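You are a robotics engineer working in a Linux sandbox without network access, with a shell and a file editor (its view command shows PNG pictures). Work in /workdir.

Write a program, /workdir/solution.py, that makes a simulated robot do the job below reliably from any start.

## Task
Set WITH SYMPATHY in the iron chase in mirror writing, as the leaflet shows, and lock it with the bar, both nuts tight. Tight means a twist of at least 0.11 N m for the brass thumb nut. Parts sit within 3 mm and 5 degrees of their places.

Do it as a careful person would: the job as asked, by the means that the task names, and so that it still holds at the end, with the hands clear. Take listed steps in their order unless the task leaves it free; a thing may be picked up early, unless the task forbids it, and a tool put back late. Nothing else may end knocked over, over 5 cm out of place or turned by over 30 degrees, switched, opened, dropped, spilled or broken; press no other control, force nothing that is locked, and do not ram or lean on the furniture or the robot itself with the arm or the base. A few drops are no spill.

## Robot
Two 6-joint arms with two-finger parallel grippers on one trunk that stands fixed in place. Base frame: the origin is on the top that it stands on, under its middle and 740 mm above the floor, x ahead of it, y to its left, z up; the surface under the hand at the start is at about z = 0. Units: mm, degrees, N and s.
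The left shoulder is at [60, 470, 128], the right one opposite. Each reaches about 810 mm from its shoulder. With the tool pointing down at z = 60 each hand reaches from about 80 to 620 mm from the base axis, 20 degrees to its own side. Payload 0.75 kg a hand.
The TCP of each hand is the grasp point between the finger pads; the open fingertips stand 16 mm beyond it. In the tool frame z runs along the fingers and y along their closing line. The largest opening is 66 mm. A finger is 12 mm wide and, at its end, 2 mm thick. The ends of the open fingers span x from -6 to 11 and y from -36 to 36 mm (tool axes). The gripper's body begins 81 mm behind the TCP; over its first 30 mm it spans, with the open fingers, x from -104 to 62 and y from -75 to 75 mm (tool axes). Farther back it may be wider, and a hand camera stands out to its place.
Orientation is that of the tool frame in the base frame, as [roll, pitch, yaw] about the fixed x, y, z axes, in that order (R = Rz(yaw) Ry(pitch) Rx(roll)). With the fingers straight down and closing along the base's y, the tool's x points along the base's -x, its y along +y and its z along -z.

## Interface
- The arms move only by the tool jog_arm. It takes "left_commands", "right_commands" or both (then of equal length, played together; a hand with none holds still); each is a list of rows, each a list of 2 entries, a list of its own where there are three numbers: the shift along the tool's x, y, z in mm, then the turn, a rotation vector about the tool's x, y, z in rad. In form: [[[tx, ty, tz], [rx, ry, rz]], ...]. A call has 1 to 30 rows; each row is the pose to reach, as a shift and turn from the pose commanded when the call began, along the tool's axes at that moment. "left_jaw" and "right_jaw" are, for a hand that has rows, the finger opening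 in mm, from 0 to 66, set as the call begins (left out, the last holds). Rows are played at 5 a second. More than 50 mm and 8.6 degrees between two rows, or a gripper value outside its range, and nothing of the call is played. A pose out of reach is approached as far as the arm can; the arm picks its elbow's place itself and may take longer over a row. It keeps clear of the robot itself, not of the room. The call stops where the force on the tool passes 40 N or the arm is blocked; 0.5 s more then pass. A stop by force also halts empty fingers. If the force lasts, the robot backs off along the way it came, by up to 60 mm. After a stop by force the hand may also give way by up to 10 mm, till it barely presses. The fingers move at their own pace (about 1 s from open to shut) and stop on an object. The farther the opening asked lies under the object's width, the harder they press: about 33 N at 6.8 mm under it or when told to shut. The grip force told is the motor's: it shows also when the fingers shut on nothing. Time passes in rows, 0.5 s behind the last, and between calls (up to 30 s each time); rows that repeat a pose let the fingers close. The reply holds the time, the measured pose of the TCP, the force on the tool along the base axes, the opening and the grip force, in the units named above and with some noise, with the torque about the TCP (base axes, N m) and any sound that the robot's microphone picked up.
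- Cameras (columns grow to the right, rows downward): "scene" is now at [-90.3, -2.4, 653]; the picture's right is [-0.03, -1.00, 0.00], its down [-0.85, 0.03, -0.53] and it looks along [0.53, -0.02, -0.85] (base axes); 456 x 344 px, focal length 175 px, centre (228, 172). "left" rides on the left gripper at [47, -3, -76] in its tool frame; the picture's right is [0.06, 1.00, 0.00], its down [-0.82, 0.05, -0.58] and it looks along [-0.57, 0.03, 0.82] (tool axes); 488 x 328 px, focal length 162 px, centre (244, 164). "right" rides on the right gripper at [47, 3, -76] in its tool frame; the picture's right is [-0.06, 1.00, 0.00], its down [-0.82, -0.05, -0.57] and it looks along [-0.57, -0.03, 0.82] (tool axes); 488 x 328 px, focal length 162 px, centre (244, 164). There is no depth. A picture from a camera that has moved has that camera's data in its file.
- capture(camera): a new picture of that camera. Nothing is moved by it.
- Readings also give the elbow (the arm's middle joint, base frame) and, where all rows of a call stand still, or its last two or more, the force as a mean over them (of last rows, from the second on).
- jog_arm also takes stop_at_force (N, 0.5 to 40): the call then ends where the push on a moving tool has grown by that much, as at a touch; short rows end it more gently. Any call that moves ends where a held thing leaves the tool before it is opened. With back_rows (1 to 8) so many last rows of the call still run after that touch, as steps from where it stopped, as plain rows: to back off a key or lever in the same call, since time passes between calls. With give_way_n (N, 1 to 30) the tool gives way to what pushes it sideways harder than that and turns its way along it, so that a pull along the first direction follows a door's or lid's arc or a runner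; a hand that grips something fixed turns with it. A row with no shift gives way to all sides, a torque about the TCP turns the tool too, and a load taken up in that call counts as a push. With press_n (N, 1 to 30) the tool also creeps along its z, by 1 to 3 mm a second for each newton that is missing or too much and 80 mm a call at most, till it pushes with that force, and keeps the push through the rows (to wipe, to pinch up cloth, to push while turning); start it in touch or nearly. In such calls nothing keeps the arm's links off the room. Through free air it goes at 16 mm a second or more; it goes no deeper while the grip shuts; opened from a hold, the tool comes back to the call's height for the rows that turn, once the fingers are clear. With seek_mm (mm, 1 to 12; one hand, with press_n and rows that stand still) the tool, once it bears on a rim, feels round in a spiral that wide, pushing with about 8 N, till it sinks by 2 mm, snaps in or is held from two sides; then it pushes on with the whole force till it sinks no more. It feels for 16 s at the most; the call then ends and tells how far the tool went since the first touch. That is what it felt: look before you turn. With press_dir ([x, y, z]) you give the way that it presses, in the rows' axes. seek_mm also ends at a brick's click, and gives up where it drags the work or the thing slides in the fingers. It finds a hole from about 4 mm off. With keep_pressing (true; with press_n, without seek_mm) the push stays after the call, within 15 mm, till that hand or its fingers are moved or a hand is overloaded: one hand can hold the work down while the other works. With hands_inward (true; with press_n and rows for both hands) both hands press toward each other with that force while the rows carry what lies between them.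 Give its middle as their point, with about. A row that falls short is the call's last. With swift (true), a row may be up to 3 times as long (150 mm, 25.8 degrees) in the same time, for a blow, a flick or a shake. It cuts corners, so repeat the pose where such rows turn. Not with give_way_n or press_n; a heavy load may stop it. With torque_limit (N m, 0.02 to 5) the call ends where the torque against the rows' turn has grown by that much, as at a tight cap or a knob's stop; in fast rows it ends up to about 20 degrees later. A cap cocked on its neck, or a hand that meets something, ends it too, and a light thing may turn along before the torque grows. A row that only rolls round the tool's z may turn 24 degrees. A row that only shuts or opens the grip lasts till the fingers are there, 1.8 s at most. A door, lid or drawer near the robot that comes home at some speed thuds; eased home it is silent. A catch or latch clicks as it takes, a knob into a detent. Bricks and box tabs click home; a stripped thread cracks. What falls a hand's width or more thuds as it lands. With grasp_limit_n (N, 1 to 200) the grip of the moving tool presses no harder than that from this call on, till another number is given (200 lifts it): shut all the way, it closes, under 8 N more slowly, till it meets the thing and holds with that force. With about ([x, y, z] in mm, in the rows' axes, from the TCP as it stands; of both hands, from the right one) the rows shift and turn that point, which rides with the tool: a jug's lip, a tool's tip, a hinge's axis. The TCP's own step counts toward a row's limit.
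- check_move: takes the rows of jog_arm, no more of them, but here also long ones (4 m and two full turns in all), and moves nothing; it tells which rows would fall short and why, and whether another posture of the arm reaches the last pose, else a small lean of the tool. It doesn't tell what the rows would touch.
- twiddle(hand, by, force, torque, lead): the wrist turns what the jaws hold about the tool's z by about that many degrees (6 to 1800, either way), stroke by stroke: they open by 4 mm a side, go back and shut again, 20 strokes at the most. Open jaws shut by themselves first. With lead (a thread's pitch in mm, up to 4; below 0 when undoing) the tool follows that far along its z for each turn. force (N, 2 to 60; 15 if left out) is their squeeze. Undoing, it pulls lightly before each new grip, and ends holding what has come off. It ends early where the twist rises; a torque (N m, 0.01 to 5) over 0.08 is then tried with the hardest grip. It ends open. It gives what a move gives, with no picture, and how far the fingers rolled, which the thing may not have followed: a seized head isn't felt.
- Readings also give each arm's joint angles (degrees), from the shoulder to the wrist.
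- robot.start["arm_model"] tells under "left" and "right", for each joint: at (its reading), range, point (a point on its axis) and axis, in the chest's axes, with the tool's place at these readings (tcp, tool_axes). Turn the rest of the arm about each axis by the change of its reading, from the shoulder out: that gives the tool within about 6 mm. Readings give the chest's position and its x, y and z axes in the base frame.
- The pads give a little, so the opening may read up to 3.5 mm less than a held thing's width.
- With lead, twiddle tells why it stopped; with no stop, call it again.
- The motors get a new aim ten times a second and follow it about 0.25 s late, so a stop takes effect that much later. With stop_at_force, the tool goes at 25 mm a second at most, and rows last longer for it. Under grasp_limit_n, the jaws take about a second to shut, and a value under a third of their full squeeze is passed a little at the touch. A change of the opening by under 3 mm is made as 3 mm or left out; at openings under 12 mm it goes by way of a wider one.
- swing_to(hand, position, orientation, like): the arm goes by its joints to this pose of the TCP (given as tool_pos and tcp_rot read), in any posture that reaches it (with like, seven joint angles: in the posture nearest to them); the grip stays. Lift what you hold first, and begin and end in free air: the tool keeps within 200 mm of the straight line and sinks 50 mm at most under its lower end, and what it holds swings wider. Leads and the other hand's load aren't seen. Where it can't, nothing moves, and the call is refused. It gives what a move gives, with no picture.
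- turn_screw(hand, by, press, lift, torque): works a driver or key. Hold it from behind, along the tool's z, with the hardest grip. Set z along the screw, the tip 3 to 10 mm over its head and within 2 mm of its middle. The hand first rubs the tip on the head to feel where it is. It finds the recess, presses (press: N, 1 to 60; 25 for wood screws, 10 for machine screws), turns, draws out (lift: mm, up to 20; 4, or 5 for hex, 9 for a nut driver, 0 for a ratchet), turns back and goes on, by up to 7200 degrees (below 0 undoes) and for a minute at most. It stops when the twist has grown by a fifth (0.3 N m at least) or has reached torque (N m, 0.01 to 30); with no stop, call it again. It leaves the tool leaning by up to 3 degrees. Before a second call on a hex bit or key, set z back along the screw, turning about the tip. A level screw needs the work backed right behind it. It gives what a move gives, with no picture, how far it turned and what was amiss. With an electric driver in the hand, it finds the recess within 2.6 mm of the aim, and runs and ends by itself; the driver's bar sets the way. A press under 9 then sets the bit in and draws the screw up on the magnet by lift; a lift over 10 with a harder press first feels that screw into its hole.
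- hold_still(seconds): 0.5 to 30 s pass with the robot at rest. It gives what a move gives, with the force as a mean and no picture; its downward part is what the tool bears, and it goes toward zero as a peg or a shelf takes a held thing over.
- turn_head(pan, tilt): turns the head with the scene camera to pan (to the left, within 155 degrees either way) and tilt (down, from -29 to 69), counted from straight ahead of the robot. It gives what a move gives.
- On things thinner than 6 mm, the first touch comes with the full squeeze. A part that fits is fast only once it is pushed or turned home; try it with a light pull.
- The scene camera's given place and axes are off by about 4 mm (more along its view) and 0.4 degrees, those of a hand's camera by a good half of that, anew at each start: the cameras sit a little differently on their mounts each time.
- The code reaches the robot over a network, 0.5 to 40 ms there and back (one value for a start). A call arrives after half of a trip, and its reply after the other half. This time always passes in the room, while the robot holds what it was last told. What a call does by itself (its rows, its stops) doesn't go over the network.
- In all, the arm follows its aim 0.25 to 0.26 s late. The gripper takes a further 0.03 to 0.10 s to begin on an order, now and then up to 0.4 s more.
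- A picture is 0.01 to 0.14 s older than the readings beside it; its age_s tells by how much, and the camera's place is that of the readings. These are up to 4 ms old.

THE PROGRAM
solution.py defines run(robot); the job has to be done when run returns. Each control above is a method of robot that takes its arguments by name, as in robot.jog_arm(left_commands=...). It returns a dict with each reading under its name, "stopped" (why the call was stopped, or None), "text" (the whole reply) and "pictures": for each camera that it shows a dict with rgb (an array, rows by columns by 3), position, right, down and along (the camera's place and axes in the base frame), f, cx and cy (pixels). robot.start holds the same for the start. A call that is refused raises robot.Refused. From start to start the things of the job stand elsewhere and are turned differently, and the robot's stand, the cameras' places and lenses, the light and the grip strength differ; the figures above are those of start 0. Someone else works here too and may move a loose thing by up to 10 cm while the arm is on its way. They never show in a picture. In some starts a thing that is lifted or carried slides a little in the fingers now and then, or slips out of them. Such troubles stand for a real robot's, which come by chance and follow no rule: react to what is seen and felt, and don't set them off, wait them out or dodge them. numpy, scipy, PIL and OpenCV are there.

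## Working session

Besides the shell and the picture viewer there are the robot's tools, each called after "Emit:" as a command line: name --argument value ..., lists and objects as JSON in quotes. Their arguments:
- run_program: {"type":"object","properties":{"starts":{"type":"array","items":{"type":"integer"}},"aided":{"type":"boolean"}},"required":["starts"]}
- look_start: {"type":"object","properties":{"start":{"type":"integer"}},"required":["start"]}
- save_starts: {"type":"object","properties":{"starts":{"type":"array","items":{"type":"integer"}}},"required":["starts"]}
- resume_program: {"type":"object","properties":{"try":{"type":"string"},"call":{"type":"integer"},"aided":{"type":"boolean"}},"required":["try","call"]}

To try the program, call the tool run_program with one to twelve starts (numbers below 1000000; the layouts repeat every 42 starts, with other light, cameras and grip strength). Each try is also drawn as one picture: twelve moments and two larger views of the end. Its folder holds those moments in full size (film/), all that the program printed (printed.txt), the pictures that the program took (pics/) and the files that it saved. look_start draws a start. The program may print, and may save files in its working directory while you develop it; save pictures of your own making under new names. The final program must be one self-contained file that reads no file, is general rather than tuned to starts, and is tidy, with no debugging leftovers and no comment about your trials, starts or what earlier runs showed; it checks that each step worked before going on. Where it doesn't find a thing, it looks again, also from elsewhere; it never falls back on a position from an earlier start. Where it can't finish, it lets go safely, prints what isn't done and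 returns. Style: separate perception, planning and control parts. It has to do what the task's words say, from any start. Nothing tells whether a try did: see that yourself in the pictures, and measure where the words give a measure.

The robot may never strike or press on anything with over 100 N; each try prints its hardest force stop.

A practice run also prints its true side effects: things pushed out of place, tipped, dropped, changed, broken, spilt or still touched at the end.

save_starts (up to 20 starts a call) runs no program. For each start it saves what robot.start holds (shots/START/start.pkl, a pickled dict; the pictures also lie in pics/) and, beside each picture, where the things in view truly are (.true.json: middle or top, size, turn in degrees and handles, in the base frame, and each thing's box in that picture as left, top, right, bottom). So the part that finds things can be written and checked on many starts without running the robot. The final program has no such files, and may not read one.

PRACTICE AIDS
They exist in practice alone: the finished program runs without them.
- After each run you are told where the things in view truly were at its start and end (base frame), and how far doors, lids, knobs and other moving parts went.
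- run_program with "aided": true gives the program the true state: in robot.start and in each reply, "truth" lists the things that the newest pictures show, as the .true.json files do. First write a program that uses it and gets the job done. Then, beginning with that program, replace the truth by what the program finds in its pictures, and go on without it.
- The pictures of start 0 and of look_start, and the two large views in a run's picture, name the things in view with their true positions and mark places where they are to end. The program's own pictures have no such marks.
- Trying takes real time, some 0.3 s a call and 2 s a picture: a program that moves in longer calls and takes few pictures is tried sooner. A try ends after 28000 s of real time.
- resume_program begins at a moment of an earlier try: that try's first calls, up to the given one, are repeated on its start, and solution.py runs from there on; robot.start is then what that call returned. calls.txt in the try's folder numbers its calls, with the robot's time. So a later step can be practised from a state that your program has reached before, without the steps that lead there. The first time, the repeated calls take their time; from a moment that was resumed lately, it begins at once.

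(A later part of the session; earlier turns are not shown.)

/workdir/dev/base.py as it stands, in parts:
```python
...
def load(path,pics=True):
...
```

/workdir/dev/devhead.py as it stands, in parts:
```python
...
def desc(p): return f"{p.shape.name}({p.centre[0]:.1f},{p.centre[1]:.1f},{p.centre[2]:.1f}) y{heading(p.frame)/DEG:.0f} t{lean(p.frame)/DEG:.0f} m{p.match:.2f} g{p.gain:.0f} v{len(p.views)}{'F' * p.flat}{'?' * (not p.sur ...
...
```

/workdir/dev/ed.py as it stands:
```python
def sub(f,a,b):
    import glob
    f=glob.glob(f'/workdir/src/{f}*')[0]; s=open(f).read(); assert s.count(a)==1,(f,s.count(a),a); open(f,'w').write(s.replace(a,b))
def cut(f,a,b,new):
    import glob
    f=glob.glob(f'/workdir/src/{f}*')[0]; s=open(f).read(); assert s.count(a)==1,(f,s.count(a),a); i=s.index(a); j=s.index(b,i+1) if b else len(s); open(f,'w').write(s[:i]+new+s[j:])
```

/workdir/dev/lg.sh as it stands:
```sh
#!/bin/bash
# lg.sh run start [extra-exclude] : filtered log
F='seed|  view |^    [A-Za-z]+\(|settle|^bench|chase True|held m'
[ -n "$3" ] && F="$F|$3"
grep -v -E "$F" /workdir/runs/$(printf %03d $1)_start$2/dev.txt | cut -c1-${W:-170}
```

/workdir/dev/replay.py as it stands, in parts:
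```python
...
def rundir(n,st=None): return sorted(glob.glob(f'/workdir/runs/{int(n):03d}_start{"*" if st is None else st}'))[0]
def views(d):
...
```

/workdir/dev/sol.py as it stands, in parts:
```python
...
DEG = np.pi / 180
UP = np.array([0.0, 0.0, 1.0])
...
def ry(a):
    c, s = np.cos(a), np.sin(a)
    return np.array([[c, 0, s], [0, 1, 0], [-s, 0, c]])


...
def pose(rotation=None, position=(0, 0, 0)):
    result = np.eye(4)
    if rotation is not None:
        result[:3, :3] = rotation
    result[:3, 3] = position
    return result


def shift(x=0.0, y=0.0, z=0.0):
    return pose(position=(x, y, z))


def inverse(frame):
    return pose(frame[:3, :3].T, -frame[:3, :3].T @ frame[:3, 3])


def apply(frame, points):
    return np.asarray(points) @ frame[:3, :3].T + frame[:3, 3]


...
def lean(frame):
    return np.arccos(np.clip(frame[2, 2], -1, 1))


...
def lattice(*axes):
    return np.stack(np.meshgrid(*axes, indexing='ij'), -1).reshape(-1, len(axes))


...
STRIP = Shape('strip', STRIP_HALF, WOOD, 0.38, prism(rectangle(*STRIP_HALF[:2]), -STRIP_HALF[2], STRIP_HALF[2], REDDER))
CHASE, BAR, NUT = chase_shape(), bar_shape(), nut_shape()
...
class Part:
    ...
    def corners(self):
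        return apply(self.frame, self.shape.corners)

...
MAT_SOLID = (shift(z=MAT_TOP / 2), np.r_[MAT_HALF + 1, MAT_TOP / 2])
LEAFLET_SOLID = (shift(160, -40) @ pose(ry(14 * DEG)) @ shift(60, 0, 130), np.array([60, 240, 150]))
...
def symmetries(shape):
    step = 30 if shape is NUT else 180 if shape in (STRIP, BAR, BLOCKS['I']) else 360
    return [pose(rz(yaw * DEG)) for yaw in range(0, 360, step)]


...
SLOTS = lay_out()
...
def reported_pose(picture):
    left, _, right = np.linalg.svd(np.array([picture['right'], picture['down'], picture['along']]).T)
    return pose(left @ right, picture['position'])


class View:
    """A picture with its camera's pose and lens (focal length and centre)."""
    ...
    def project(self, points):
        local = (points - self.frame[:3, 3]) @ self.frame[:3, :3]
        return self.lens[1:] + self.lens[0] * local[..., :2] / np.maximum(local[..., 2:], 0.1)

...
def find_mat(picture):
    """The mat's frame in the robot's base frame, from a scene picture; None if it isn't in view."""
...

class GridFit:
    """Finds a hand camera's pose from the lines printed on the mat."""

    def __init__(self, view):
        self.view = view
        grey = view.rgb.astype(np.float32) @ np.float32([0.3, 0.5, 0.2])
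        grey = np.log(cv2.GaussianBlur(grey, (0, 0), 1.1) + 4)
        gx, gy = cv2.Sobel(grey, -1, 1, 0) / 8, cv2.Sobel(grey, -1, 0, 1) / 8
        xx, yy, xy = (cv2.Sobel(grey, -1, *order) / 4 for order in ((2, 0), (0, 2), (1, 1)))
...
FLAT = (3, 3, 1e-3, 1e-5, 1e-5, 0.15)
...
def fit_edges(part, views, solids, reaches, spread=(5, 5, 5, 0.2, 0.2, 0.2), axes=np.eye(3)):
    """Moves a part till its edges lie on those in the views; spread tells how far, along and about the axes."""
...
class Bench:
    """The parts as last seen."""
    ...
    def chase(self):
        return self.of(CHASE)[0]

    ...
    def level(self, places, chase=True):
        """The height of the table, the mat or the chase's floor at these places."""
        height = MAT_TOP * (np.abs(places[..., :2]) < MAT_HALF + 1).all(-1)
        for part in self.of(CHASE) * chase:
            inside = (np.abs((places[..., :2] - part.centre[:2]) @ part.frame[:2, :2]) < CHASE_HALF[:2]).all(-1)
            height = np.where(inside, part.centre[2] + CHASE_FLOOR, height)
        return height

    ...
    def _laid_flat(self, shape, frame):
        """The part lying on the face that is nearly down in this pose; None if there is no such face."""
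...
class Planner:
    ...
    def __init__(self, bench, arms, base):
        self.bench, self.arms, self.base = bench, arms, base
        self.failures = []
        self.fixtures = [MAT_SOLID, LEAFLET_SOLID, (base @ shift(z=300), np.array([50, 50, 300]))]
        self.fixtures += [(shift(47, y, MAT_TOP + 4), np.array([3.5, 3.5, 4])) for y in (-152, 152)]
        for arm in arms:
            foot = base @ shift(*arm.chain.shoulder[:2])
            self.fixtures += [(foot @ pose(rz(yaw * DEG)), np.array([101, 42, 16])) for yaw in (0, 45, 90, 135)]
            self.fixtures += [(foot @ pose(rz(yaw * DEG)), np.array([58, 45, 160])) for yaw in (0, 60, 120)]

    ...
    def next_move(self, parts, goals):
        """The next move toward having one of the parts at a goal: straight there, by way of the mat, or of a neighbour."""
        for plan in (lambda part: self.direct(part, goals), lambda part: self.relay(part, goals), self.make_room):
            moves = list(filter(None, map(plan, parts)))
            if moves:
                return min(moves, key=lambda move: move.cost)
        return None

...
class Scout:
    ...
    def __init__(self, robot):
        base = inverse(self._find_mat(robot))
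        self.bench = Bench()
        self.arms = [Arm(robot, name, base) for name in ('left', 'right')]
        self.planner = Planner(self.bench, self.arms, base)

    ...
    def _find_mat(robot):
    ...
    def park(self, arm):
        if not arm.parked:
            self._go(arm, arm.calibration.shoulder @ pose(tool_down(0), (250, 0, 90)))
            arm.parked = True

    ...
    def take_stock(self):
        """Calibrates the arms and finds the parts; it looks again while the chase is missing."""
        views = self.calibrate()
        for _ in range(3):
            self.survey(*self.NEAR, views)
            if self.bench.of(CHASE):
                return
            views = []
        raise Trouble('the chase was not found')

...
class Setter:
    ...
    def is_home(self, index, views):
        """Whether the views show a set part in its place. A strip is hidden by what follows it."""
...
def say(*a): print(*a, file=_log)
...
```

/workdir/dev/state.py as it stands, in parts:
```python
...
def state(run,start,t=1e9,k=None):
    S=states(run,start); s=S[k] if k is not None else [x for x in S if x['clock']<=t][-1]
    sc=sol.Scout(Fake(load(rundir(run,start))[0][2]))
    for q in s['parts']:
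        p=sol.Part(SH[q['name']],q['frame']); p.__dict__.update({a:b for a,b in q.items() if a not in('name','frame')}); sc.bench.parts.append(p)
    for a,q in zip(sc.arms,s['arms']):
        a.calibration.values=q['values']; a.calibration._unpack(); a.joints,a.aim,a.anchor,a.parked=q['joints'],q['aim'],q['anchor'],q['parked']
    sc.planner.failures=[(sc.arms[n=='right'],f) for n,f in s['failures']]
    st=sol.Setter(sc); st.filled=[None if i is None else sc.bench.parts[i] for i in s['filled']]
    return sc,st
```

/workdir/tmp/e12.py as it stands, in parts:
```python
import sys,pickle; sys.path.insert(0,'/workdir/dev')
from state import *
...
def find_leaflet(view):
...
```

View /workdir/tmp/o.png

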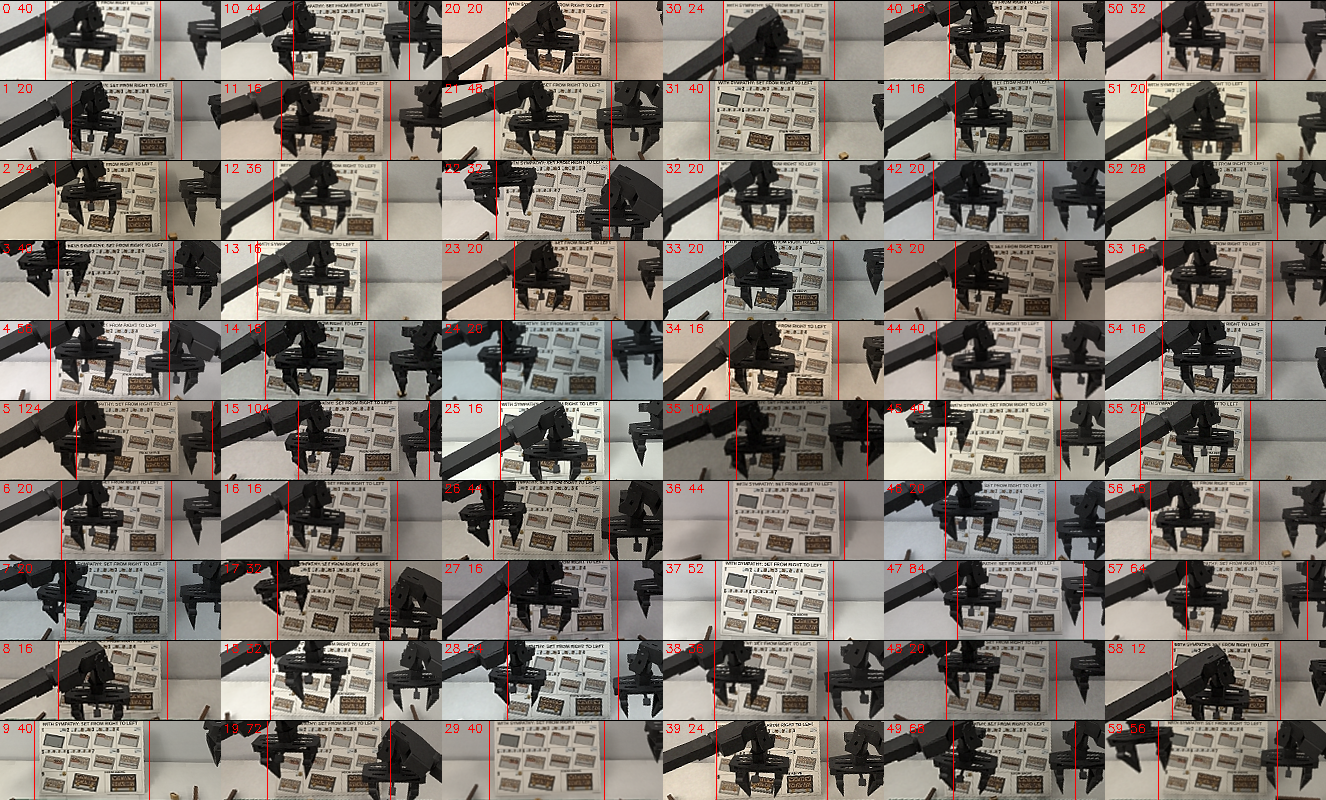

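```bash
cd /workdir; sed -n 205,471p src/40*
```

```text
    (ink, weight), glyph = ink_on_face(views, part.frame, solids), part.shape.ink
    return weight @ (glyph * (2 * ink - glyph)) / (glyph @ glyph)


def read_block(views, frame, half, solids, count=4):
    """The likeliest blocks to fill a box, by its size and the glyph seen on one of its faces."""
    ranked = []
    for rotation in CUBE_TURNS:
        size, turned = np.abs(rotation.T @ half), frame @ pose(rotation)
        misfits = {shape: 3 * ((size - shape.half + 0.8 * UP) ** 2).sum() for shape in BLOCKS.values()}
        if min(misfits.values()) < 45:
            turned = turned @ shift(z=0.8)
            ink, weight = ink_on_face(views, turned, solids)
            ranked += [(misfit - weight @ (shape.ink * (2 * ink - shape.ink)) + 0.01 * lean(turned), shape, turned)
                       for shape, misfit in misfits.items()]
    return [Part(shape, turned) for _, shape, turned in sorted(ranked, key=lambda entry: entry[0])[:count]]


def occupancy(views, points, colour):
    """How surely each point lies in something of a colour, by the views that look down on it."""
    votes, seen = np.zeros((2, len(points)))
    for view in views:
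        sight = view.frame[:3, 3] - points
        steep = np.nonzero(sight[:, 2] > 0.5 * np.linalg.norm(sight, axis=1))[0]
        labels = view.labels_at(points[steep])
        seen[steep] += labels != HIDDEN
        votes[steep] += labels == colour
    return np.maximum(2 * votes - seen, 0) / np.maximum(seen, 2)


def covered(places, part, margin):
    """Which of the places on the table lie under a part, or within a margin of it."""
    return (np.abs(apply(inverse(part.frame), places + part.centre[2] * UP)) < part.shape.half + margin).all(1)


def footprint_fits(cells, half, pitch):
    """For each cell, how well a part's footprint there fits the occupied cells, and at which yaw."""
    reach = int(np.hypot(*half[:2]) / pitch) + 3
    offsets = lattice(*[np.arange(-reach, reach + 1) * pitch] * 2)
    yaws = np.arange(0, np.pi, 4 * DEG) if half.max() > 30 else [0]
    fits = []
    for yaw in yaws:
        beyond = (np.abs(offsets @ rz(yaw)[:2, :2]) - half[:2]).max(1).reshape(2 * reach + 1, -1)
        inside, around = beyond <= 0, (beyond > 4) & (beyond < 12)
        kernel = inside / inside.sum() - (0.7 if half.max() > 30 else 0.3) * around / around.sum()
        fits.append(cv2.filter2D(cells, -1, np.float32(kernel), borderType=cv2.BORDER_CONSTANT))
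    return np.max(fits, 0), np.array(yaws)[np.argmax(fits, 0)]


class Bench:
    """The parts as last seen."""

    PITCH = 4.0
    WORTH = {WOOD: (0, -1, -1, -1, 1, -0.3), BRASS: (0, -0.6, -1, -1, -0.2, 1), STEEL: (0, -1, 0, 1, 0, 0)}

    def __init__(self):
        self.parts = []

    def of(self, shape):
        return [part for part in self.parts if part.shape is shape]

    @property
    def chase(self):
        return self.of(CHASE)[0]

    @property
    def forme(self):
        """The chase and what is set in it."""
        return [part for part in self.parts if part.set or part.shape is CHASE]

    @property
    def loose(self):
        return [part for part in self.parts if not part.set and part.shape is not CHASE]

    def solids(self, centre, radius, but=None):
        near = [part for part in self.parts if part is not but
                and np.linalg.norm(part.centre - centre) < radius + np.linalg.norm(part.shape.half)]
        return [MAT_SOLID] + [solid for part in near for solid in part.solids()]

    def around(self, part, but=None):
        return self.solids(part.centre, np.linalg.norm(part.shape.half) + 25, but or part)

    def level(self, places, chase=True):
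        """The height of the table, the mat or the chase's floor at these places."""
        height = MAT_TOP * (np.abs(places[..., :2]) < MAT_HALF + 1).all(-1)
        for part in self.of(CHASE) * chase:
            inside = (np.abs((places[..., :2] - part.centre[:2]) @ part.frame[:2, :2]) < CHASE_HALF[:2]).all(-1)
            height = np.where(inside, part.centre[2] + CHASE_FLOOR, height)
        return height

    def supports(self, place, radius):
        """The heights of the faces round a place on which a part may lie."""
        eye, rays = np.r_[place[:2], 2000], lattice(*[np.linspace(-radius, radius, 7)] * 2, [-2000])
        hits = ray_hits(eye, rays, [MAT_SOLID] + [solid for part in self.forme for solid in part.solids()])
        return np.unique(np.round(2000 * np.maximum(1 - hits.min(0), 0)))

    def foregrounds(self, views, shape):
        return [foreground(view, self.forme, shape) for view in views] if self.forme else views

    def _laid_flat(self, shape, frame):
        """The part lying on the face that is nearly down in this pose; None if there is no such face."""
        axis = np.abs(frame[2, :3]).argmax()
        upright = frame[:3, axis] * np.sign(frame[2, axis])
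        gap = self.level(frame[:3, 3], shape is not CHASE) + shape.half[axis] - frame[2, 3]
        if np.delete(np.abs(frame[2, :3]) * shape.half, axis).max() > 2.6 + shape.half.max() / 35 or abs(gap) > 5:
            return None
        return Part(shape, nudged(frame, np.r_[gap * UP, np.cross(upright, UP)]))

    def fit(self, part, views, reaches=(4, 2.5, 1.5), but=None):
        """Fits a part to the views: lying flat if it seems to, else freely."""
        solids, start = self.around(part, but), part.frame
        fit_edges(part, views, solids, reaches, (3, 3, 1.5, 0.04, 0.04, 0.2) if part.flat else (4, 4, 4, 0.2, 0.2, 0.2))
        part.frame, part.flat, part.views = settled(part.shape, part.frame), False, views
        for frame, near in ((part.frame, (2, 1.5)), (start, reaches)):
            flat = None if part.flat else self._laid_flat(part.shape, frame)
            if flat and fit_edges(flat, views, solids, near, FLAT).match > (0.75 if part.shape is STRIP else 0.85) * part.match:
                part.frame, part.match, part.gain, part.flat = flat.frame, flat.match, flat.gain, True
        part.sure = part.match > 0.55 and (part.sure or part.shape.name not in BLOCKS)
        return part

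    def refit(self, part, views):
        """Fits a part that may have slid a little: from its pose, and from places round that if need be."""
        starts = [part.frame] + [shift(*spot) @ part.frame for radius in (2.5, 5.5) for spot in circle(radius, 6)]
        tries = [self.fit(Part(part.shape, part.frame), views, (5, 3, 2, 1.5), part)]
        if tries[0].match < 0.65 or not tries[0].flat:
            tries += [self.fit(Part(part.shape, start), views, but=part) for start in starts]
        best = max(tries, key=lambda found: found.gain + 0.15 * abs(found.gain) * found.flat)
        part.frame, part.flat, part.views, part.match, part.gain = best.frame, best.flat, views, best.match, best.gain
        part.sure = best.sure or part.sure and best.match > 0.55
        return part

    def prop_up(self, strip, views):
        """Takes a strip in the chase to have one end on a side wall, if that fits the views better than lying flat."""
        local, solids = inverse(self.chase.frame) @ strip.frame, self.around(strip)
        level = pose(rz(heading(local)), (local[0, 3], 0, CHASE_FLOOR + STRIP_HALF[2]))
        rise, fits = (CHASE_HALF[2] - CHASE_FLOOR) / 2, []
        for y, x in lattice((0, -3, 3, -7, 7), (0, -2, 2)):
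            start = nudged(level, np.array([x, y, rise * (y != 0), np.sign(y) * rise / CHASE_SIDE, 0, 0]))
            fits.append(fit_edges(Part(STRIP, self.chase.frame @ start), views, solids, (3, 2, 1.5), FLAT))
        best = max(fits, key=lambda found: found.gain)
        say('    prop', f'{max(f.gain for f in fits[:3]):.0f} {max(f.gain for f in fits[3:]):.0f}')  #dev
        if fits.index(best) > 2:
            strip.frame, strip.flat = best.frame, False

    def track(self, part, view):
        """Fits a part to a new view, starting from where it was. Returns how far off that was, None if it's gone."""
        spread = FLAT if part.flat else (2.5, 2.5, 1.2, 0.05, 0.05, 0.1)
        found = fit_edges(Part(part.shape, part.frame), [view], self.around(part), (4, 2.5, 1.5), spread)
        self.last = found  #dev
        if found.match < np.clip(0.6 * part.match, 0.38, 0.5):
            return None
        moved = np.linalg.norm(found.corners - part.corners, axis=1).max()
        part.frame, part.views = found.frame, part.views[-7:] * int(moved < 2.5) + [view]
        return moved

    def read_again(self, part):
        """Reads a block anew from its views. True if it is the same block, lying the same way."""
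        found = self.best_block(part.views, part.frame, part.shape.half, part)
        if found is None:
            return True
        same = found.shape is part.shape and any(
            np.linalg.norm(difference(found.frame @ turned, part.frame)[3:]) < 0.5 for turned in symmetries(part.shape))
        say('    read', same, desc(found))  #dev
        if not same and found.gain > fit_edges(Part(part.shape, part.frame), part.views, self.around(part), (1.5,)).gain:
            self.parts[self.parts.index(part)] = found
            return False
        part.sure = found.sure and same
        return True

    def move(self, part, frame):
        """Gives a part a new pose; the chase takes along what is set in it."""
        for other in self.parts if part.shape is CHASE else ():
            if other.set:
                other.frame = frame @ inverse(part.frame) @ other.frame
        part.frame = frame

    def best_block(self, views, frame, half, but=None):
        solids = self.solids(frame[:3, 3], 50, but)
        choices = [self.fit(choice, views, but=but) for choice in read_block(views, frame, half, solids)]
        if not choices:
            return None
        block = max(choices, key=lambda part: part.gain)
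        block.sure = block.match > 0.55 and legibility(block, views, solids) > 0.5
        return block

    def find_block(self, views, place):
        """Finds a block near a place: first lying level, then leaning anyhow."""
        silhouettes = Silhouettes(self.foregrounds(views, BLOCKS['W']), self.WORTH[WOOD], place, [
            part for part in self.loose if part.shape.colour == WOOD and part.sure
            and np.linalg.norm(part.centre - place) < 35 + part.shape.half.max()])
        boxes = np.r_[place[:2], 0, 0, 0, 0, 13, 13, 12] + RANDOM.uniform(-1, 1, (400, 9)) * (7, 7, 0, 0.8, 0, 0, 7, 7, 4)
        supports, spread = self.supports(place, 10), np.array([3, 3, 0, 0.2, 0, 0, 2, 2, 2])
        boxes[:, 2] = RANDOM.choice(supports, 400)
        found = [self.best_block(views, *silhouettes.search(boxes, spread, block_misfit))]
        for _ in range(2):
            if found[-1] is None or found[-1].match < 0.6:
                boxes[:, 2] = RANDOM.uniform(supports[0] - 3, supports[-1] + 3, 400)
                boxes[:, 3:6] = RANDOM.uniform(-1, 1, (400, 3)) * (np.pi, 0.6, 0.6)
                spread[2:6] = 3, 0.25, 0.25, 0.25
                found.append(self.best_block(views, *silhouettes.search(boxes, spread, block_misfit, 20)))
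        return max(filter(None, found), key=lambda part: part.gain, default=None)

    def find_other(self, shape, views, place, yaw):
        """Finds a part that isn't a block, in the same way. Of a nut, the outline of its head is looked for."""
        silhouettes = Silhouettes(self.foregrounds(views, shape), self.WORTH[shape.colour], place)
        half, lift = ((10, 10, 5.5), 9) if shape is NUT else (shape.half, 0)
        boxes = np.array([np.r_[place[:2], foot + lift, yaw, 0, 0, half] for foot in self.supports(place, max(half))])
        leaning = {CHASE: [], NUT: [rz(a) @ ry(b) for a, b in lattice(range(0, 360, 30), (45, 90, 135)) * DEG]}.get(
            shape, [ry(angle * DEG) for angle in range(0, 180, 30)])
        level = [np.eye(3), {CHASE: rz(np.pi), NUT: rx(np.pi)}.get(shape, ry(np.pi / 2))]
        found = []
        for stances, spread in ((level, (3, 3, lift / 3, 0.03, 0, 0)), (level + leaning, (4, 4, 5, 0.05, 0.08, 0.08))):
            if not found or leaning and max(part.match for part in found) < 0.72:
                frame, _ = silhouettes.search(boxes, np.r_[spread, 0, 0, 0])
                found += [self.fit(Part(shape, frame @ pose(stance) @ shift(z=-lift / 2)), views) for stance in stances]
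        say('     stances', *[f'{part.gain:.0f}' for part in found])  #dev
        return max(found, key=lambda part: part.gain)

    def has_room(self, part):
        """Whether a part can be there: it neither floats nor lies in another."""
        if any((np.abs(apply(inverse(other.frame), part.centre)) < other.shape.half + 3).all() for other in self.loose):
            return False
        skin = np.vstack([box_points(centre - half, centre + half, 5, 0) for centre, half in part.shape.boxes])
        cores = [(frame, half - 3.5) for other in self.forme for frame, half in other.solids()]
        return clearance(part.frame, skin, self.around(part)) < 7 and clearance(shift(z=9) @ part.frame, skin, [
            (shift(z=9) @ frame, half) for frame, half in cores]) > 0

    def lacks(self, shape):
        """Whether a part of a shape is still to be found; None stands for any block."""
        if shape:
            return len(self.of(shape)) < NEEDED[shape]
        return any(sum(part.sure or part.set for part in self.of(block)) < NEEDED[block] for block in BLOCKS.values())

    def _occupied(self, views, places, shape):
        """How surely something like a shape, and not yet known, stands at each of the places."""
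        views, ground = self.foregrounds(views, shape), places + self.level(places, False)[:, None] * UP
        cells = np.max([occupancy(views, ground + height * UP, shape.colour) for height in (5, 12, 19)], 0)
        for chase in self.of(CHASE):
            over = covered(places, chase, 10)
            for height in (26, 33, 40):
                cells[over] = np.maximum(cells[over], occupancy(views, ground[over] + height * UP, shape.colour))
        cells[(np.abs(apply(inverse(LEAFLET_SOLID[0]), places + 12 * UP)) < LEAFLET_SOLID[1]).all(1)] = 0
        for part in self.loose:
            cells[covered(places, part, 5)] = 0
        return np.float32(cells)

    def discover(self, views, low, high):
        """Adds the parts that the views show between two corners and that aren't known yet."""
        axes = [np.arange(a, b, self.PITCH) for a, b in zip(low, high)]
        places = lattice(*axes, [0.0])
        for shape in filter(self.lacks, (CHASE, BAR, NUT, STRIP, None)):
            cells = self._occupied(views, places, shape or BLOCKS['W']).reshape(len(axes[0]), -1)
            fits, yaws = map(np.ravel, footprint_fits(cells, shape.half if shape else np.ones(3) * 8, self.PITCH))
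            for _ in range(6 if shape else 30):
                index = fits.argmax()
                if fits[index] < 0.35 or not self.lacks(shape):
                    break
                place = places[index] + (self.level(places[index], False) + 12) * UP
                outline = apply(pose(rz(yaws[index]), place), (shape or NUT).corners)
                chosen = views_of(views, np.vstack([outline, place]), 7)
                part = chosen and (self.find_other(shape, chosen, place, yaws[index]) if shape
                                   else self.find_block(chosen, place))
                say('   seed', shape and shape.name, place, f'{fits[index]:.2f}', part and desc(part), part and self.has_room(part))  #dev
                fits[np.linalg.norm(places - places[index], axis=1) < (30 if shape else 12)] = 0
                if part and part.match > (0.45 if self.forme and within(part, self.chase) else 0.35) and self.has_room(part):
                    self.parts.append(part)
                    fits[covered(places, part, 7)] = 0
```

```bash
cd /workdir; grep -n "def settled" -A16 src/40*; sed -n 225,265p src/20*; sed -n 1,40p src/20*
```

```text
MAT_SOLID = (shift(z=MAT_TOP / 2), np.r_[MAT_HALF + 1, MAT_TOP / 2])
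LEAFLET_SOLID = (shift(160, -40) @ pose(ry(14 * DEG)) @ shift(60, 0, 130), np.array([60, 240, 150]))
Slot = collections.namedtuple('Slot', 'shape frame spare')


def lay_out():
    """The parts' places in the chase in the leaflet's order, with the room left beside each."""
    slots, x, depth, width = [], CHASE_BACK, BLOCK_DEPTH + ROUNDING, 2 * (STRIP_HALF[0] + ROUNDING)
    for row in ROWS:
        y = -CHASE_SIDE
        for shape in map(BLOCKS.get, row):
            y += 2 * shape.half[0] + ROUNDING / 2
            middle = x - depth / 2, y - shape.half[0], CHASE_FLOOR + shape.half[2]
            slots.append(Slot(shape, pose(rz(-np.pi / 2), middle), CHASE_SIDE - y))
        x -= depth + width
        slots.append(Slot(STRIP, shift(x + width / 2, 0, CHASE_FLOOR + STRIP_HALF[2]), x - STUD_X - 3))
    slots.append(Slot(BAR, shift(STUD_X, 0, CHASE_FLOOR + BAR_HALF[2]), 0))
    nut_height = CHASE_FLOOR + 2 * BAR_HALF[2] + NUT_HALF[2]
    return slots + [Slot(NUT, shift(STUD_X, y, nut_height), 0) for y in (-STUD_Y, STUD_Y)]


def symmetries(shape):
    step = 30 if shape is NUT else 180 if shape in (STRIP, BAR, BLOCKS['I']) else 360
    return [pose(rz(yaw * DEG)) for yaw in range(0, 360, step)]


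def settled(shape, frame):
    """Of the poses in which a part looks the same, the one that has a face or its top most nearly level."""
    if shape in (STRIP, BAR):
        return min((frame @ pose(ry(angle * DEG)) for angle in range(0, 360, 90 if shape is STRIP else 180)), key=lean)
    if shape is NUT and abs(frame[2, 2]) < 0.9:
        return frame @ pose(rz(np.arctan2(frame[2, 1], frame[2, 0])))
    return frame


def within(part, chase):
    return (np.abs(apply(inverse(chase.frame), part.centre))[:2] < CHASE_HALF[:2]).all()


SLOTS = lay_out()
NEEDED = collections.Counter([CHASE] + [slot.shape for slot in SLOTS])


MAT_HALF = np.array([139.0, 399.0])
MAT_TOP = 11.0
GRID_PITCH = 20.0

HIDDEN, MAT, PLAIN, STEEL, WOOD, BRASS = range(6)
ANY_TINT, REDDER, YELLOWER, DARKER = np.array([[0, 0, 0], [1, -1, 0], [0.5, 0.5, -1], [-0.3, -0.3, -0.3]])

# Sizes are those of the outlines in a picture; the rounded edges make the wood a little larger than that.
BLOCK_DEPTH, BLOCK_HEIGHT, GLYPH_HEIGHT, ROUNDING = 29.8, 23.0, 2.4, 0.25
BLOCK_WIDTHS = {'butterfly': 44.4, 'W': 28.9, 'I': 11.7, 'T': 18.9, 'H': 21.9,
                'S': 17.9, 'Y': 20.85, 'M': 27.0, 'P': 19.5, 'A': 22.85}
ROWS = (['butterfly', *'WITH', 'butterfly'], [*'SYMPATHY'])

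# The mirrored glyphs as x, y pairs, clockwise, holes counter-clockwise; of a symmetric one the right half.
GLYPHS = {
    'butterfly': ['1.8 5.1 7.5 8.5 12.7 9.9 17.4 10.1 19.7 8.4 18.7 5.7 13.7 1.7 10.4 -2.7 9 -6.9 3 -9.4'],
    'W': ['2.1 12.2 5.7 -3.5 8.9 12.2 12.6 12.2 7.8 -12.2 3.5 -12.2 0.1 4'],
    'I': ['2.7 12.3 2.7 -12.3'],
    'T': ['8 12.5 8 8.4 2 8.4 2 -12.3'],
    'H': ['4.9 2.6 4.9 12.3 9.4 12.3 9.4 -12.3 4.9 -12.3 4.9 -1.8'],
    'Y': ['0.1 2.6 4.4 12.3 8.8 12.3 2 -2.2 2 -12.3'],
    'M': ['0.1 -5 5.6 12.2 11.7 12.2 11.7 -12.1 7.7 -12.1 7.7 5 1.7 -12.1'],
    'A': ['2.3 12.3 9.9 -12.3 5.6 -12.3 3.9 -6.4', '2.6 -2.1 0.1 6.5'],
    'S': ['-0.5 12.2 3.6 11.4 5.8 8.8 6.4 4.5 4.9 0.7 -2.2 -2.9 -3.6 -5.4 -2.4 -8 0.2 -8.6 2.2 -7.9 3.3 -5.5 7.1 -5.5 '
          '5.4 -10.3 1.3 -12.4 -4 -11.7 -6.7 -8.9 -7.6 -5 -6.1 -0.6 1.3 3.2 2.8 5.5 1.9 7.9 -1.5 8.4 -3.2 5.9 -6.8 5.9 '
          '-4.9 10.7'],
    'P': ['7.9 12.3 7.9 -12.3 3.8 -12.3 3.8 -3.2 -1.5 -3.2 -4.8 -2.3 -7.1 0.5 -7.9 4.6 -7.1 8.7 -4.8 11.5 -1.5 12.3',
          '3.8 8.2 -1.3 8.2 -3.2 6.8 -3.7 4.6 -3.2 2.3 -1.3 0.9 3.8 0.9'],
}

# The chase's x axis points to its closed wall; heights count from its middle.
CHASE_HALF = np.array([65.2, 99.1, 9.3])
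CHASE_BACK, CHASE_SIDE, CHASE_FLOOR = 52.6, 86.4, -3.0
STUD_X, STUD_Y, STUD_TOP, THREAD = -47.5, 55.0, 20.7, 5.7
STRIP_HALF = np.array([6.75, 85.25, 6.4])
BAR_HALF = np.array([11.0, 85.5, 7.5])
NUT_HALF = np.array([12.8, 12.8, 10.5])
```

```bash
cd /workdir; python3 - <<'E'
import sys; sys.path.insert(0,'/workdir/dev')
from ed import *
sub('20','''LEAFLET_SOLID = (shift(160, -40) @ pose(ry(14 * DEG)) @ shift(60, 0, 130), np.array([60, 240, 150]))
''','''LEAFLET_FACE, LEAFLET_SIZE = shift(175) @ pose(ry(27 * DEG)), (420, 297)
''')
sub('30','''class GridFit:''','''def find_leaflet(picture, base):
    """A solid round the leaflet, which leans behind the mat; it is found by its print in a scene picture."""
    view = View(picture['rgb'], base @ reported_pose(picture), (picture['f'], picture['cx'], picture['cy']))
    (width, height), across = LEAFLET_SIZE, np.arange(-380.0, 381, 4)
    pixels = view.project(apply(LEAFLET_FACE, lattice([0], across, np.arange(15.0, height, 4))))
    grey = np.log(cv2.remap(view.rgb.max(-1), np.float32(pixels).reshape(len(across), -1, 2), None, cv2.INTER_LINEAR) + 4.0)
    printed = ndimage.maximum_filter(np.abs(grey - ndimage.gaussian_filter1d(grey, 2.5, axis=0)), 7) > 0.06
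    scores = np.convolve(printed.mean(1) - 0.4, np.ones(width // 4), 'valid')
    middles = across[width // 8:][:len(scores)][scores > scores.max() - 1]
    half = np.array([60, (np.ptp(middles) + width) / 2 + 8, height / 2 + 20])
    return LEAFLET_FACE @ shift(half[0] - 12, (middles.min() + middles.max()) / 2, height / 2), half


class GridFit:''')
sub('40','''        self.parts = []

    def of''','''        self.parts, self.leaflet = [], None

    def of''')
sub('40','''        cells[(np.abs(apply(inverse(LEAFLET_SOLID[0]), places + 12 * UP)) < LEAFLET_SOLID[1]).all(1)] = 0
''','''        cells[(np.abs(apply(inverse(self.leaflet[0]), places + 12 * UP)) < self.leaflet[1]).all(1)] = 0
''')
sub('40','''        for frame, near in ((part.frame, (2, 1.5)), (start, reaches)):
            flat = None if part.flat else self._laid_flat(part.shape, frame)
            if flat and fit_edges(flat, views, solids, near, FLAT).match > (0.75 if part.shape is STRIP else 0.85) * part.match:
''','''        sunk = part.corners[:, 2].min() < self.level(part.corners, part.shape is not CHASE).min() - 2
        enough = (0.6 if sunk else 0.75 if part.shape is STRIP else 0.85) * part.match
        for frame, near in ((part.frame, (2, 1.5)), (start, reaches)):
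            flat = None if part.flat else self._laid_flat(part.shape, frame)
            if flat and fit_edges(flat, views, solids, near, FLAT).match > enough:
''')
sub('60','[MAT_SOLID, LEAFLET_SOLID, (base','[MAT_SOLID, (base')
sub('80','''        base = inverse(self._find_mat(robot))
        self.bench = Bench()
''','''        base = inverse(self._find_mat(robot))
        self.robot, self.bench = robot, Bench()
''')
sub('80','''        """Calibrates the arms and finds the parts; it looks again while the chase is missing."""
''','''        """Finds the leaflet, calibrates the arms and finds the parts; it looks again while the chase is missing."""
        for arm in self.arms:
            self.park(arm)
        self.bench.leaflet = find_leaflet(self.robot.capture(camera='scene')['pictures']['scene'], self.planner.base)
        self.planner.fixtures.append(self.bench.leaflet)
        say('leaflet', self.bench.leaflet[0][1, 3] - self.bench.leaflet[1][1], self.bench.leaflet[0][1, 3] + self.bench.leaflet[1][1])  #dev
''')
E
grep -n "def snap" -A8 dev/*.py src/* | head -30; cat dev/build.sh; ls dev; sed -n 1,96p src/10* | head -30
```

```text
dev/devhead.py:15:def snap(st):
dev/devhead.py-16-    sc=st.scout
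dev/devhead.py-17-    return dict(clock=max(a.reply['clock'] for a in sc.arms), base=sc.planner.base,
dev/devhead.py-18-      parts=[dict(name=p.shape.name,frame=p.frame.copy(),match=p.match,flat=p.flat,set=p.set,sure=p.sure,studies=p.studies) for p in sc.bench.parts],
dev/devhead.py-19-      filled=[sc.bench.parts.index(p) if p in sc.bench.parts else None for p in st.filled],
dev/devhead.py-20-      arms=[dict(values=a.calibration.values.copy(),joints=a.joints.copy(),aim=a.aim.copy(),anchor=a.anchor.copy(),parked=a.parked) for a in sc.arms],
dev/devhead.py-21-      failures=[(a.name,f) for a,f in sc.planner.failures])
--
dev/sol.py:524:    def snap(self):
dev/sol.py-525-        """Slides the camera the shortest way that lays the marks on the grid's lines."""
dev/sol.py-526-        _, axis, place, weight = self._marks()
dev/sol.py-527-        wave = -weight * np.exp(2j * np.pi * place / GRID_PITCH)
dev/sol.py-528-        slide = [-np.angle(wave[axis == k].sum()) * GRID_PITCH / (2 * np.pi) for k in (0, 1)]
dev/sol.py-529-        self.view.frame = shift(*slide) @ self.view.frame
dev/sol.py-530-
dev/sol.py-531-    def refine(self, expected, covariance):
dev/sol.py-532-        """Fits the pose. Returns the number of marks that fit and their information on pose and lens."""
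--
dev/sol.py:2471:def snap(st):
dev/sol.py-2472-    sc=st.scout
dev/sol.py-2473-    return dict(clock=max(a.reply['clock'] for a in sc.arms), base=sc.planner.base,
dev/sol.py-2474-      parts=[dict(name=p.shape.name,frame=p.frame.copy(),match=p.match,flat=p.flat,set=p.set,sure=p.sure,studies=p.studies) for p in sc.bench.parts],
dev/sol.py-2475-      filled=[sc.bench.parts.index(p) if p in sc.bench.parts else None for p in st.filled],
dev/sol.py-2476-      arms=[dict(values=a.calibration.values.copy(),joints=a.joints.copy(),aim=a.aim.copy(),anchor=a.anchor.copy(),parked=a.parked) for a in sc.arms],
dev/sol.py-2477-      failures=[(a.name,f) for a,f in sc.planner.failures])
--
dev/state.py:4:def snap(st):
dev/state.py-5-    sc=st.scout
dev/state.py-6-    return dict(clock=max(a.reply['clock'] for a in sc.arms), base=sc.planner.base,
dev/state.py-7-      parts=[dict(name=p.shape.name,frame=p.frame.copy(),match=p.match,flat=p.flat,set=p.set,sure=p.sure,studies=p.studies) for p in sc.bench.parts],
#!/bin/bash
# build.sh [extra python line] : dev build; build.sh final : tidy build
cd /workdir
cat src/*.py dev/devhead.py > dev/sol.py
if [ "$1" = final ]; then cat src/*.py | grep -v '#dev$' > solution.py
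elif [ -f "$1" ]; then cat dev/sol.py "$1" > solution.py
else (cat dev/sol.py; echo "$1") > solution.py; fi
python3 -c "import ast;ast.parse(open('solution.py').read())"; python3 -m pyflakes solution.py 2>/dev/null | head
__pycache__
base.py
build.sh
crop.py
data.py
devhead.py
e_disc.py
e_loc.py
ed.py
efit.py
end.py
grid.py
lg.sh
ov.sh
plot.py
replay.py
sol.py
state.py
x_bar0.py
x_close.py
x_drop.py
x_fine.py
x_hold.py
x_nut0.py
x_probe.py
x_push.py
x_roll.py
x_survey.py
xlib.py
"""Sets WITH SYMPATHY in the iron chase in mirror writing and locks it with the bar and both nuts.

All places are in the mat's frame: origin on the table under the mat's middle, x away from the robot,
z up; lengths in mm, angles in rad. The file has four parts: shapes, perception, planning and control.
"""
import collections
import contextlib
import copy
import functools
import itertools

import cv2
import numpy as np
from scipy import ndimage
from scipy.spatial.transform import Rotation

DEG = np.pi / 180
UP = np.array([0.0, 0.0, 1.0])


# ======================================================================================================
# Shapes
# ======================================================================================================

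def rx(a):
    c, s = np.cos(a), np.sin(a)
    return np.array([[1, 0, 0], [0, c, -s], [0, s, c]])


def ry(a):
```

```bash
cd /workdir; sed -i 's/return dict(clock=max(a.reply\[.clock.\] for a in sc.arms), base=sc.planner.base,/return dict(clock=max(a.reply["clock"] for a in sc.arms), base=sc.planner.base, leaflet=getattr(sc.bench,"leaflet",None),/' dev/devhead.py dev/state.py
python3 - <<'E'
s=open('/workdir/dev/state.py').read()
s=s.replace("    for q in s['parts']:\n","    sc.bench.leaflet=s.get('leaflet') or (sol.LEAFLET_FACE@shift(48,30,148),np.array([60,230,168])); sc.planner.fixtures.append(sc.bench.leaflet)\n    for q in s['parts']:\n")
open('/workdir/dev/state.py','w').write(s)
E
dev/build.sh; cat > tmp/e12.py <<'E'
import sys,pickle; sys.path.insert(0,'/workdir/dev')
from state import *
for n in (9,29,31,36,37):
    st=pickle.load(open(f'shots/{n}/start.pkl','rb')); p=st['pictures']['scene']
    f,h=sol.find_leaflet(p,inverse(sol.find_mat(p))); print(n,f[1,3]-h[1],f[1,3]+h[1],2*h[1])
sc,st=state(36,182,t=505); P=sc.planner
T=[p for p in sc.bench.loose if p.shape.name=='T'][0]; print(sol.desc(T))
slot=sol.SLOTS[12]; goals=[sc.bench.chase.frame@slot.frame@t for t in sol.symmetries(slot.shape)]
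m=P.next_move([T],goals); print(m and (m.cost,m.pick.arm.name,m.pick.cost,sol.lean(m.rest)))
V=[v for v in views(rundir(36,182)) if 560<v.clock<585]; print([(v.clock,v.kind) for v in V])
sc,st=state(36,182,t=565)
for k in (3,6):
  print(st.is_home(3,V[-3-k:-3]))
E
python3 tmp/e12.py
```

```text
9 -166.0 310.0 476.0
29 -210.0 262.0 472.0
31 -214.0 266.0 480.0
36 -294.0 190.0 484.0
37 -246.0 242.0 488.0
T(173.0,-278.3,9.4) y171 t90 m0.82 g0 v0F?
(np.float64(2.8199516656185595), 'right', np.float64(0.05925245198423006), np.float64(1.5707963267948966))
[(561.5, 'rest'), (562.8, 'rest'), (566.0, 'rest'), (569.3, 'rest'), (571.1, 'rest'), (576.1, 'rest'), (579.0, 'rest'), (584.1, 'rest')]
True
True
```

```bash
cd /workdir; python3 - <<'E'
import sys; sys.path.insert(0,'/workdir/dev')
from ed import *
sub('30','scores.max() - 1]','scores.max() - 0.6]')
sub('30','(np.ptp(middles) + width) / 2 + 8,','(np.ptp(middles) + width) / 2,')
E
dev/build.sh; python3 tmp/e12.py | head -5; grep -n -B14 -A12 "trouble the W could not" runs/036_start187/dev.txt | grep -v settle | cut -c1-170; grep -n "force" runs/036_start187/calls.txt | grep -v stop_at_force | head -3 | cut -c1-300
```

```text
9 -154.0 302.0 456.0
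29 -194.0 250.0 444.0
31 -202.0 254.0 456.0
36 -286.0 182.0 468.0
37 -238.0 230.0 468.0
104-    bring[-4.   4.   1.5] t 110.8 [ 0.2  0.1 -0.5 -0.3 -0.1  0.1] F [1.3, -0.8, 1.3] o 28.8 27.2
105-    bring[1.2 3.  1.2] t 112.0 [-1.5  1.  -1.2  0.1  0.4  0.2] F [-5.6, 3.1, 1.1] o 28.8 26.8
106-    bring[ 1.2 -2.2  1.5] t 113.1 [-1.5  2.3 -2.   0.4  0.4  0.2] F [-5.4, 6.2, 1.6] o 28.8 27.1
107-    bring[1.2 1.  1.5] t 114.3 [-1.6 -0.8 -1.9  0.1  0.4 -0.1] F [1.3, -3.4, -2.1] o 28.8 26.4
108-    chase True 1 45 61 61 m0.78 [-42.9   0.1] 0.13
109-    rest butterfly(-5.3,-64.2,28.8) y-90 t0 m0.90 g44 v1F [-0.15 -0.77 -0.    0.   -0.    0.18]
110-HOME 0 butterfly [-0.12 -0.28 -0.    0.   -0.   -0.07] t 118.8 cpu 17
111-move 1 W(-151.2,263.1,18.6) y-47 t23 m0.71 g205 v7 left cost 8.8 open 43 tilt 36 roll 0 [  0.   252.22  24.91]
112-    pick 0.4081760674472201 W(-151.1,263.4,18.7) y-47 t23 m0.80 g45 v0?
113-    at t 129.6 [ 0.4  1.  -0.1  0.2 -0.  -0.1] F [0.1, 1.3, 1.0] o 42.8 0.0
115-    shut t 133.5 [ 0.  -0.   0.7 -0.1  0.  -0.1] F [0.7, 0.6, 1.1] o 27.9 27.2
116-    held m0.76 n90 0 [ -1.06   0.16   0.57  -0.02 -12.63   0.29] 28.0
117-    down t 142.3 [ 6.2 -0.1 22.4 -1.1  0.8 -2.4] F [-0.8, -0.3, 4.1] o 28.0 27.0
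118:trouble the W could not be laid down
119-    held m0.75 n92 0 [-0.41  0.04  0.39 -0.03 -0.6   0.13] 27.9
120-    down t 153.2 [-0.4 -0.  -0.2 -0.  -0.1  0. ] F [0.0, 2.0, 4.7] o 27.9 27.0
121-    rest W(-1.1,247.9,22.5) y-30 t0 m0.90 g56 v1F [-1.14 -2.06  0.   -0.    0.    0.2 ]
122-TROUBLE the W could not be laid down
123-move 1 W(-1.1,247.9,22.5) y-30 t0 m0.90 g56 v1F left cost 0.1 open 44 tilt 0 roll 0 direct
124-    pick 0.42103464933796575 W(-0.7,248.1,22.5) y-30 t0 m0.81 g48 v0?
125-    read True W(-1.0,248.0,22.5) y-30 t0 m0.84 g100 v2F
127-    at t 164.8 [ 0.1  0.4 -0.6 -0.   0.2 -0. ] F [0.1, -1.1, 2.0] o 44.0 0.1
128-    shut t 167.0 [ 0.2  0.1 -1.  -0.1  0.3 -0.2] F [0.7, -0.7, 0.7] o 28.8 26.8
129-    held m0.60 n96 0 [-0.13  0.01 -0.25  0.01 -1.16  0.07] 28.8
130-    chase True 1 10 17 17 m0.73 [-42.16   0.03] 0.58
```

```bash
cd /workdir; W=175 dev/lg.sh 36 181 'view|bring|held|chase|at  |shut|^    at|read|pick|down|push|home|rest|HOME|stances|turn|back|peck|holes|over' | cut -c1-175 | tail -n +20 | head -90
```

```text
move 7 S(-38.8,130.2,22.5) y-110 t0 m0.81 g182 v7F left cost 1.1 open 44 tilt 10 roll 0 direct
move 8 Y(-153.0,-381.7,17.6) y46 t24 m0.78 g188 v7 right cost 3.9 open 44 tilt 21 roll 0 direct
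search Y [-120.78 -219.08   97.74]
mend []
move 8 Y(-167.0,-302.1,11.5) y38 t0 m0.83 g89 v3F right cost 1.0 open 44 tilt 0 roll 0 direct
move 9 M(-33.9,175.2,22.5) y-73 t0 m0.71 g162 v7F left cost 0.7 open 44 tilt 0 roll 0 direct
move 10 P(-89.2,-430.6,9.7) y93 t90 m0.60 g100 v8F right cost 6.4 open 44 tilt 40 roll 0 [ -47.07 -198.14   24.02]
move 10 P(-46.3,-198.8,22.5) y-59 t0 m0.74 g32 v1F right cost 1.1 open 44 tilt 10 roll 0 direct
move 11 A(-90.9,390.4,22.5) y-17 t0 m0.88 g238 v7F left cost 1.1 open 44 tilt 0 roll 0 direct
move 12 T(-172.1,165.0,9.4) y-91 t90 m0.87 g193 v8F? left cost 1.8 open 44 tilt 10 roll 0 [-92.   175.    20.45]
study T(-90.0,176.6,21.5) y11 t92 m0.89 g28 v1?
   -> T(-90.4,176.8,20.4) y-133 t90 m0.83 g130 v4F? T(-90.4,176.8,20.4) y-132 t90 m0.83 g130 v4F?
move 12 T(-90.4,176.8,20.4) y-133 t90 m0.83 g130 v4F? left cost 1.5 open 44 tilt 0 roll 0 [ 46.   225.    20.45]
move 12 T(45.3,225.3,20.5) y-86 t90 m0.70 g22 v1F? left cost 5.3 open 44 tilt 40 roll 0 [ 67.93 248.15  23.97]
move 12 T(70.1,250.9,22.5) y-120 t0 m0.95 g44 v1F left cost 0.3 open 44 tilt 0 roll 0 direct
study A(-163.9,66.9,9.7) y176 t179 m0.79 g159 v8?
   -> H(-164.2,67.0,10.9) y-122 t90 m0.75 g190 v8F? H(-164.2,67.0,10.9) y-118 t90 m0.75 g191 v8F?
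move 13 H(-164.2,67.0,10.9) y-118 t90 m0.75 g191 v8F? left cost 2.3 open 44 tilt 10 roll 0 [-92.   175.    21.95]
study H(-94.2,173.6,22.6) y45 t91 m0.64 g18 v1?
   -> H(-92.0,174.9,21.9) y-57 t90 m0.72 g105 v4F? H(-92.0,174.9,21.9) y-75 t90 m0.72 g105 v4F?
move 13 H(-92.0,174.9,21.9) y-57 t90 m0.72 g105 v4F? left cost 1.4 open 44 tilt 0 roll 0 [ 46.   225.    21.95]
search H [-89.14 175.45  94.77]
study A(-87.2,177.1,22.4) y89 t90 m0.83 g54 v3F?
   -> H(-88.4,176.3,21.1) y-149 t179 m0.72 g110 v6? Y(-88.3,176.5,21.2) y30 t180 m0.76 g121 v6?
study Y(126.7,-274.5,22.5) y71 t0 m0.82 g217 v8F
   -> Y(126.8,-274.6,22.5) y71 t0 m0.79 g262 v8F Y(126.8,-274.6,22.5) y71 t0 m0.79 g262 v8F
study Y(-88.3,176.5,21.2) y30 t180 m0.76 g121 v6?
   -> H(-89.4,175.9,21.9) y-98 t90 m0.75 g249 v8F? H(-89.4,175.9,21.9) y-108 t90 m0.75 g248 v8F?
move 13 H(-89.4,175.9,21.9) y-98 t90 m0.75 g249 v8F? left cost 1.4 open 44 tilt 0 roll 0 [ 46.   225.    21.95]
study A(45.8,225.1,22.5) y60 t180 m0.92 g29 v1F?
   -> H(45.9,225.3,21.1) y60 t179 m0.79 g109 v4? Y(46.1,225.7,21.3) y60 t180 m0.81 g109 v4?
mend []
study Y(46.1,225.7,21.3) y60 t180 m0.81 g109 v4?
   -> Y(46.0,225.6,21.3) y-120 t179 m0.80 g195 v7? Y(46.0,225.6,21.3) y60 t179 m0.80 g195 v7?
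move 13 Y(46.0,225.6,21.3) y-120 t179 m0.80 g195 v7? left cost 4.3 open 44 tilt 41 roll 0 [ 68.01 248.28  23.26]
move 13 H(70.1,252.2,22.5) y60 t180 m0.94 g29 v1F? left cost 5.2 open 44 tilt 40 roll 0 [ 44.96 223.2   23.78]
study A(46.9,227.3,22.5) y57 t180 m0.91 g28 v1F?
   -> H(46.9,227.5,21.2) y-123 t179 m0.73 g92 v4? P(47.4,228.4,21.1) y-124 t177 m0.71 g83 v4?
move 13 H(46.9,227.5,21.2) y-123 t179 m0.73 g92 v4? left cost 5.0 open 44 tilt 39 roll 0 [ 67.96 248.2   23.78]
move 13 H(69.4,252.2,22.5) y-121 t180 m0.94 g30 v1F? left cost 5.1 open 44 tilt 40 roll 0 [ 44.96 223.2   23.78]
move 13 H(45.9,225.6,22.0) y-131 t90 m0.86 g28 v1F? left cost 5.2 open 44 tilt 40 roll 0 [ 67.92 248.13  24.23]
mend []
move 13 H(69.6,251.1,22.5) y60 t0 m0.85 g45 v1F left cost 0.2 open 44 tilt 0 roll 0 direct
move 14 Y(126.8,-274.6,22.5) y71 t0 m0.79 g262 v8F right cost 4.6 open 35 tilt 10 roll 0 [  69.  -225.    22.5]
move 14 Y(68.8,-223.9,22.5) y-29 t0 m0.91 g38 v1F right cost 3.6 open 44 tilt 20 roll 0 direct
move 15 strip(7.1,-304.7,17.4) y83 t0 m0.92 g172 v5F right cost 1.4 open 28 tilt 12 roll 0 direct
    prop 46 22
mend []
move 16 bar(71.9,0.1,18.5) y0 t0 m0.89 g215 v7F left cost 1.3 open 36 tilt 12 roll 0 direct
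move 17 nut(-37.9,235.0,21.5) y1 t0 m0.92 g161 v7F left cost 1.2 open 40 tilt 0 roll 0 direct
    range -165.0 165.0 [ -68.31   48.5    54.92   -0.18   76.56 -130.43]
    nut 0.7320584413565578 [-0.01 -0.04  0.22  0.   -0.   -0.  ]
move 18 nut(115.8,-98.8,21.5) y-10 t0 m0.90 g137 v7F left cost 4.6 open 40 tilt 30 roll 0 [92.   72.91 23.37]
search nut [ 93.51 -57.54 144.87]
move 18 nut(119.1,-91.3,23.8) y39 t90 m0.72 g53 v3F right cost 5.0 open 40 tilt 20 roll 0 [69.   0.  23.8]
move 18 nut(69.5,0.0,23.8) y-121 t90 m0.69 g24 v1F left cost 2.2 open 40 tilt 10 roll 0 [92.  75.  23.8]
move 18 nut(91.1,73.8,23.8) y88 t90 m0.73 g18 v1F left cost 5.6 open 40 tilt 40 roll 0 [-47.01 198.25  22.56]
search nut [93.18 83.52 54.81]
move 18 nut(93.0,76.3,23.8) y88 t90 m0.66 g36 v3F left cost 9.0 open 40 tilt 40 roll 0 [-47.01 198.25  22.56]
move 18 nut(-45.7,199.7,21.5) y60 t0 m0.86 g22 v1F left cost 0.5 open 40 tilt 0 roll 0 direct
    range -165.0 165.0 [-62.96  30.03  86.3    0.56  63.85 -95.05]
    nut 0.6892753566489183 [-0.09 -0.03  2.45  0.   -0.    0.  ]
```

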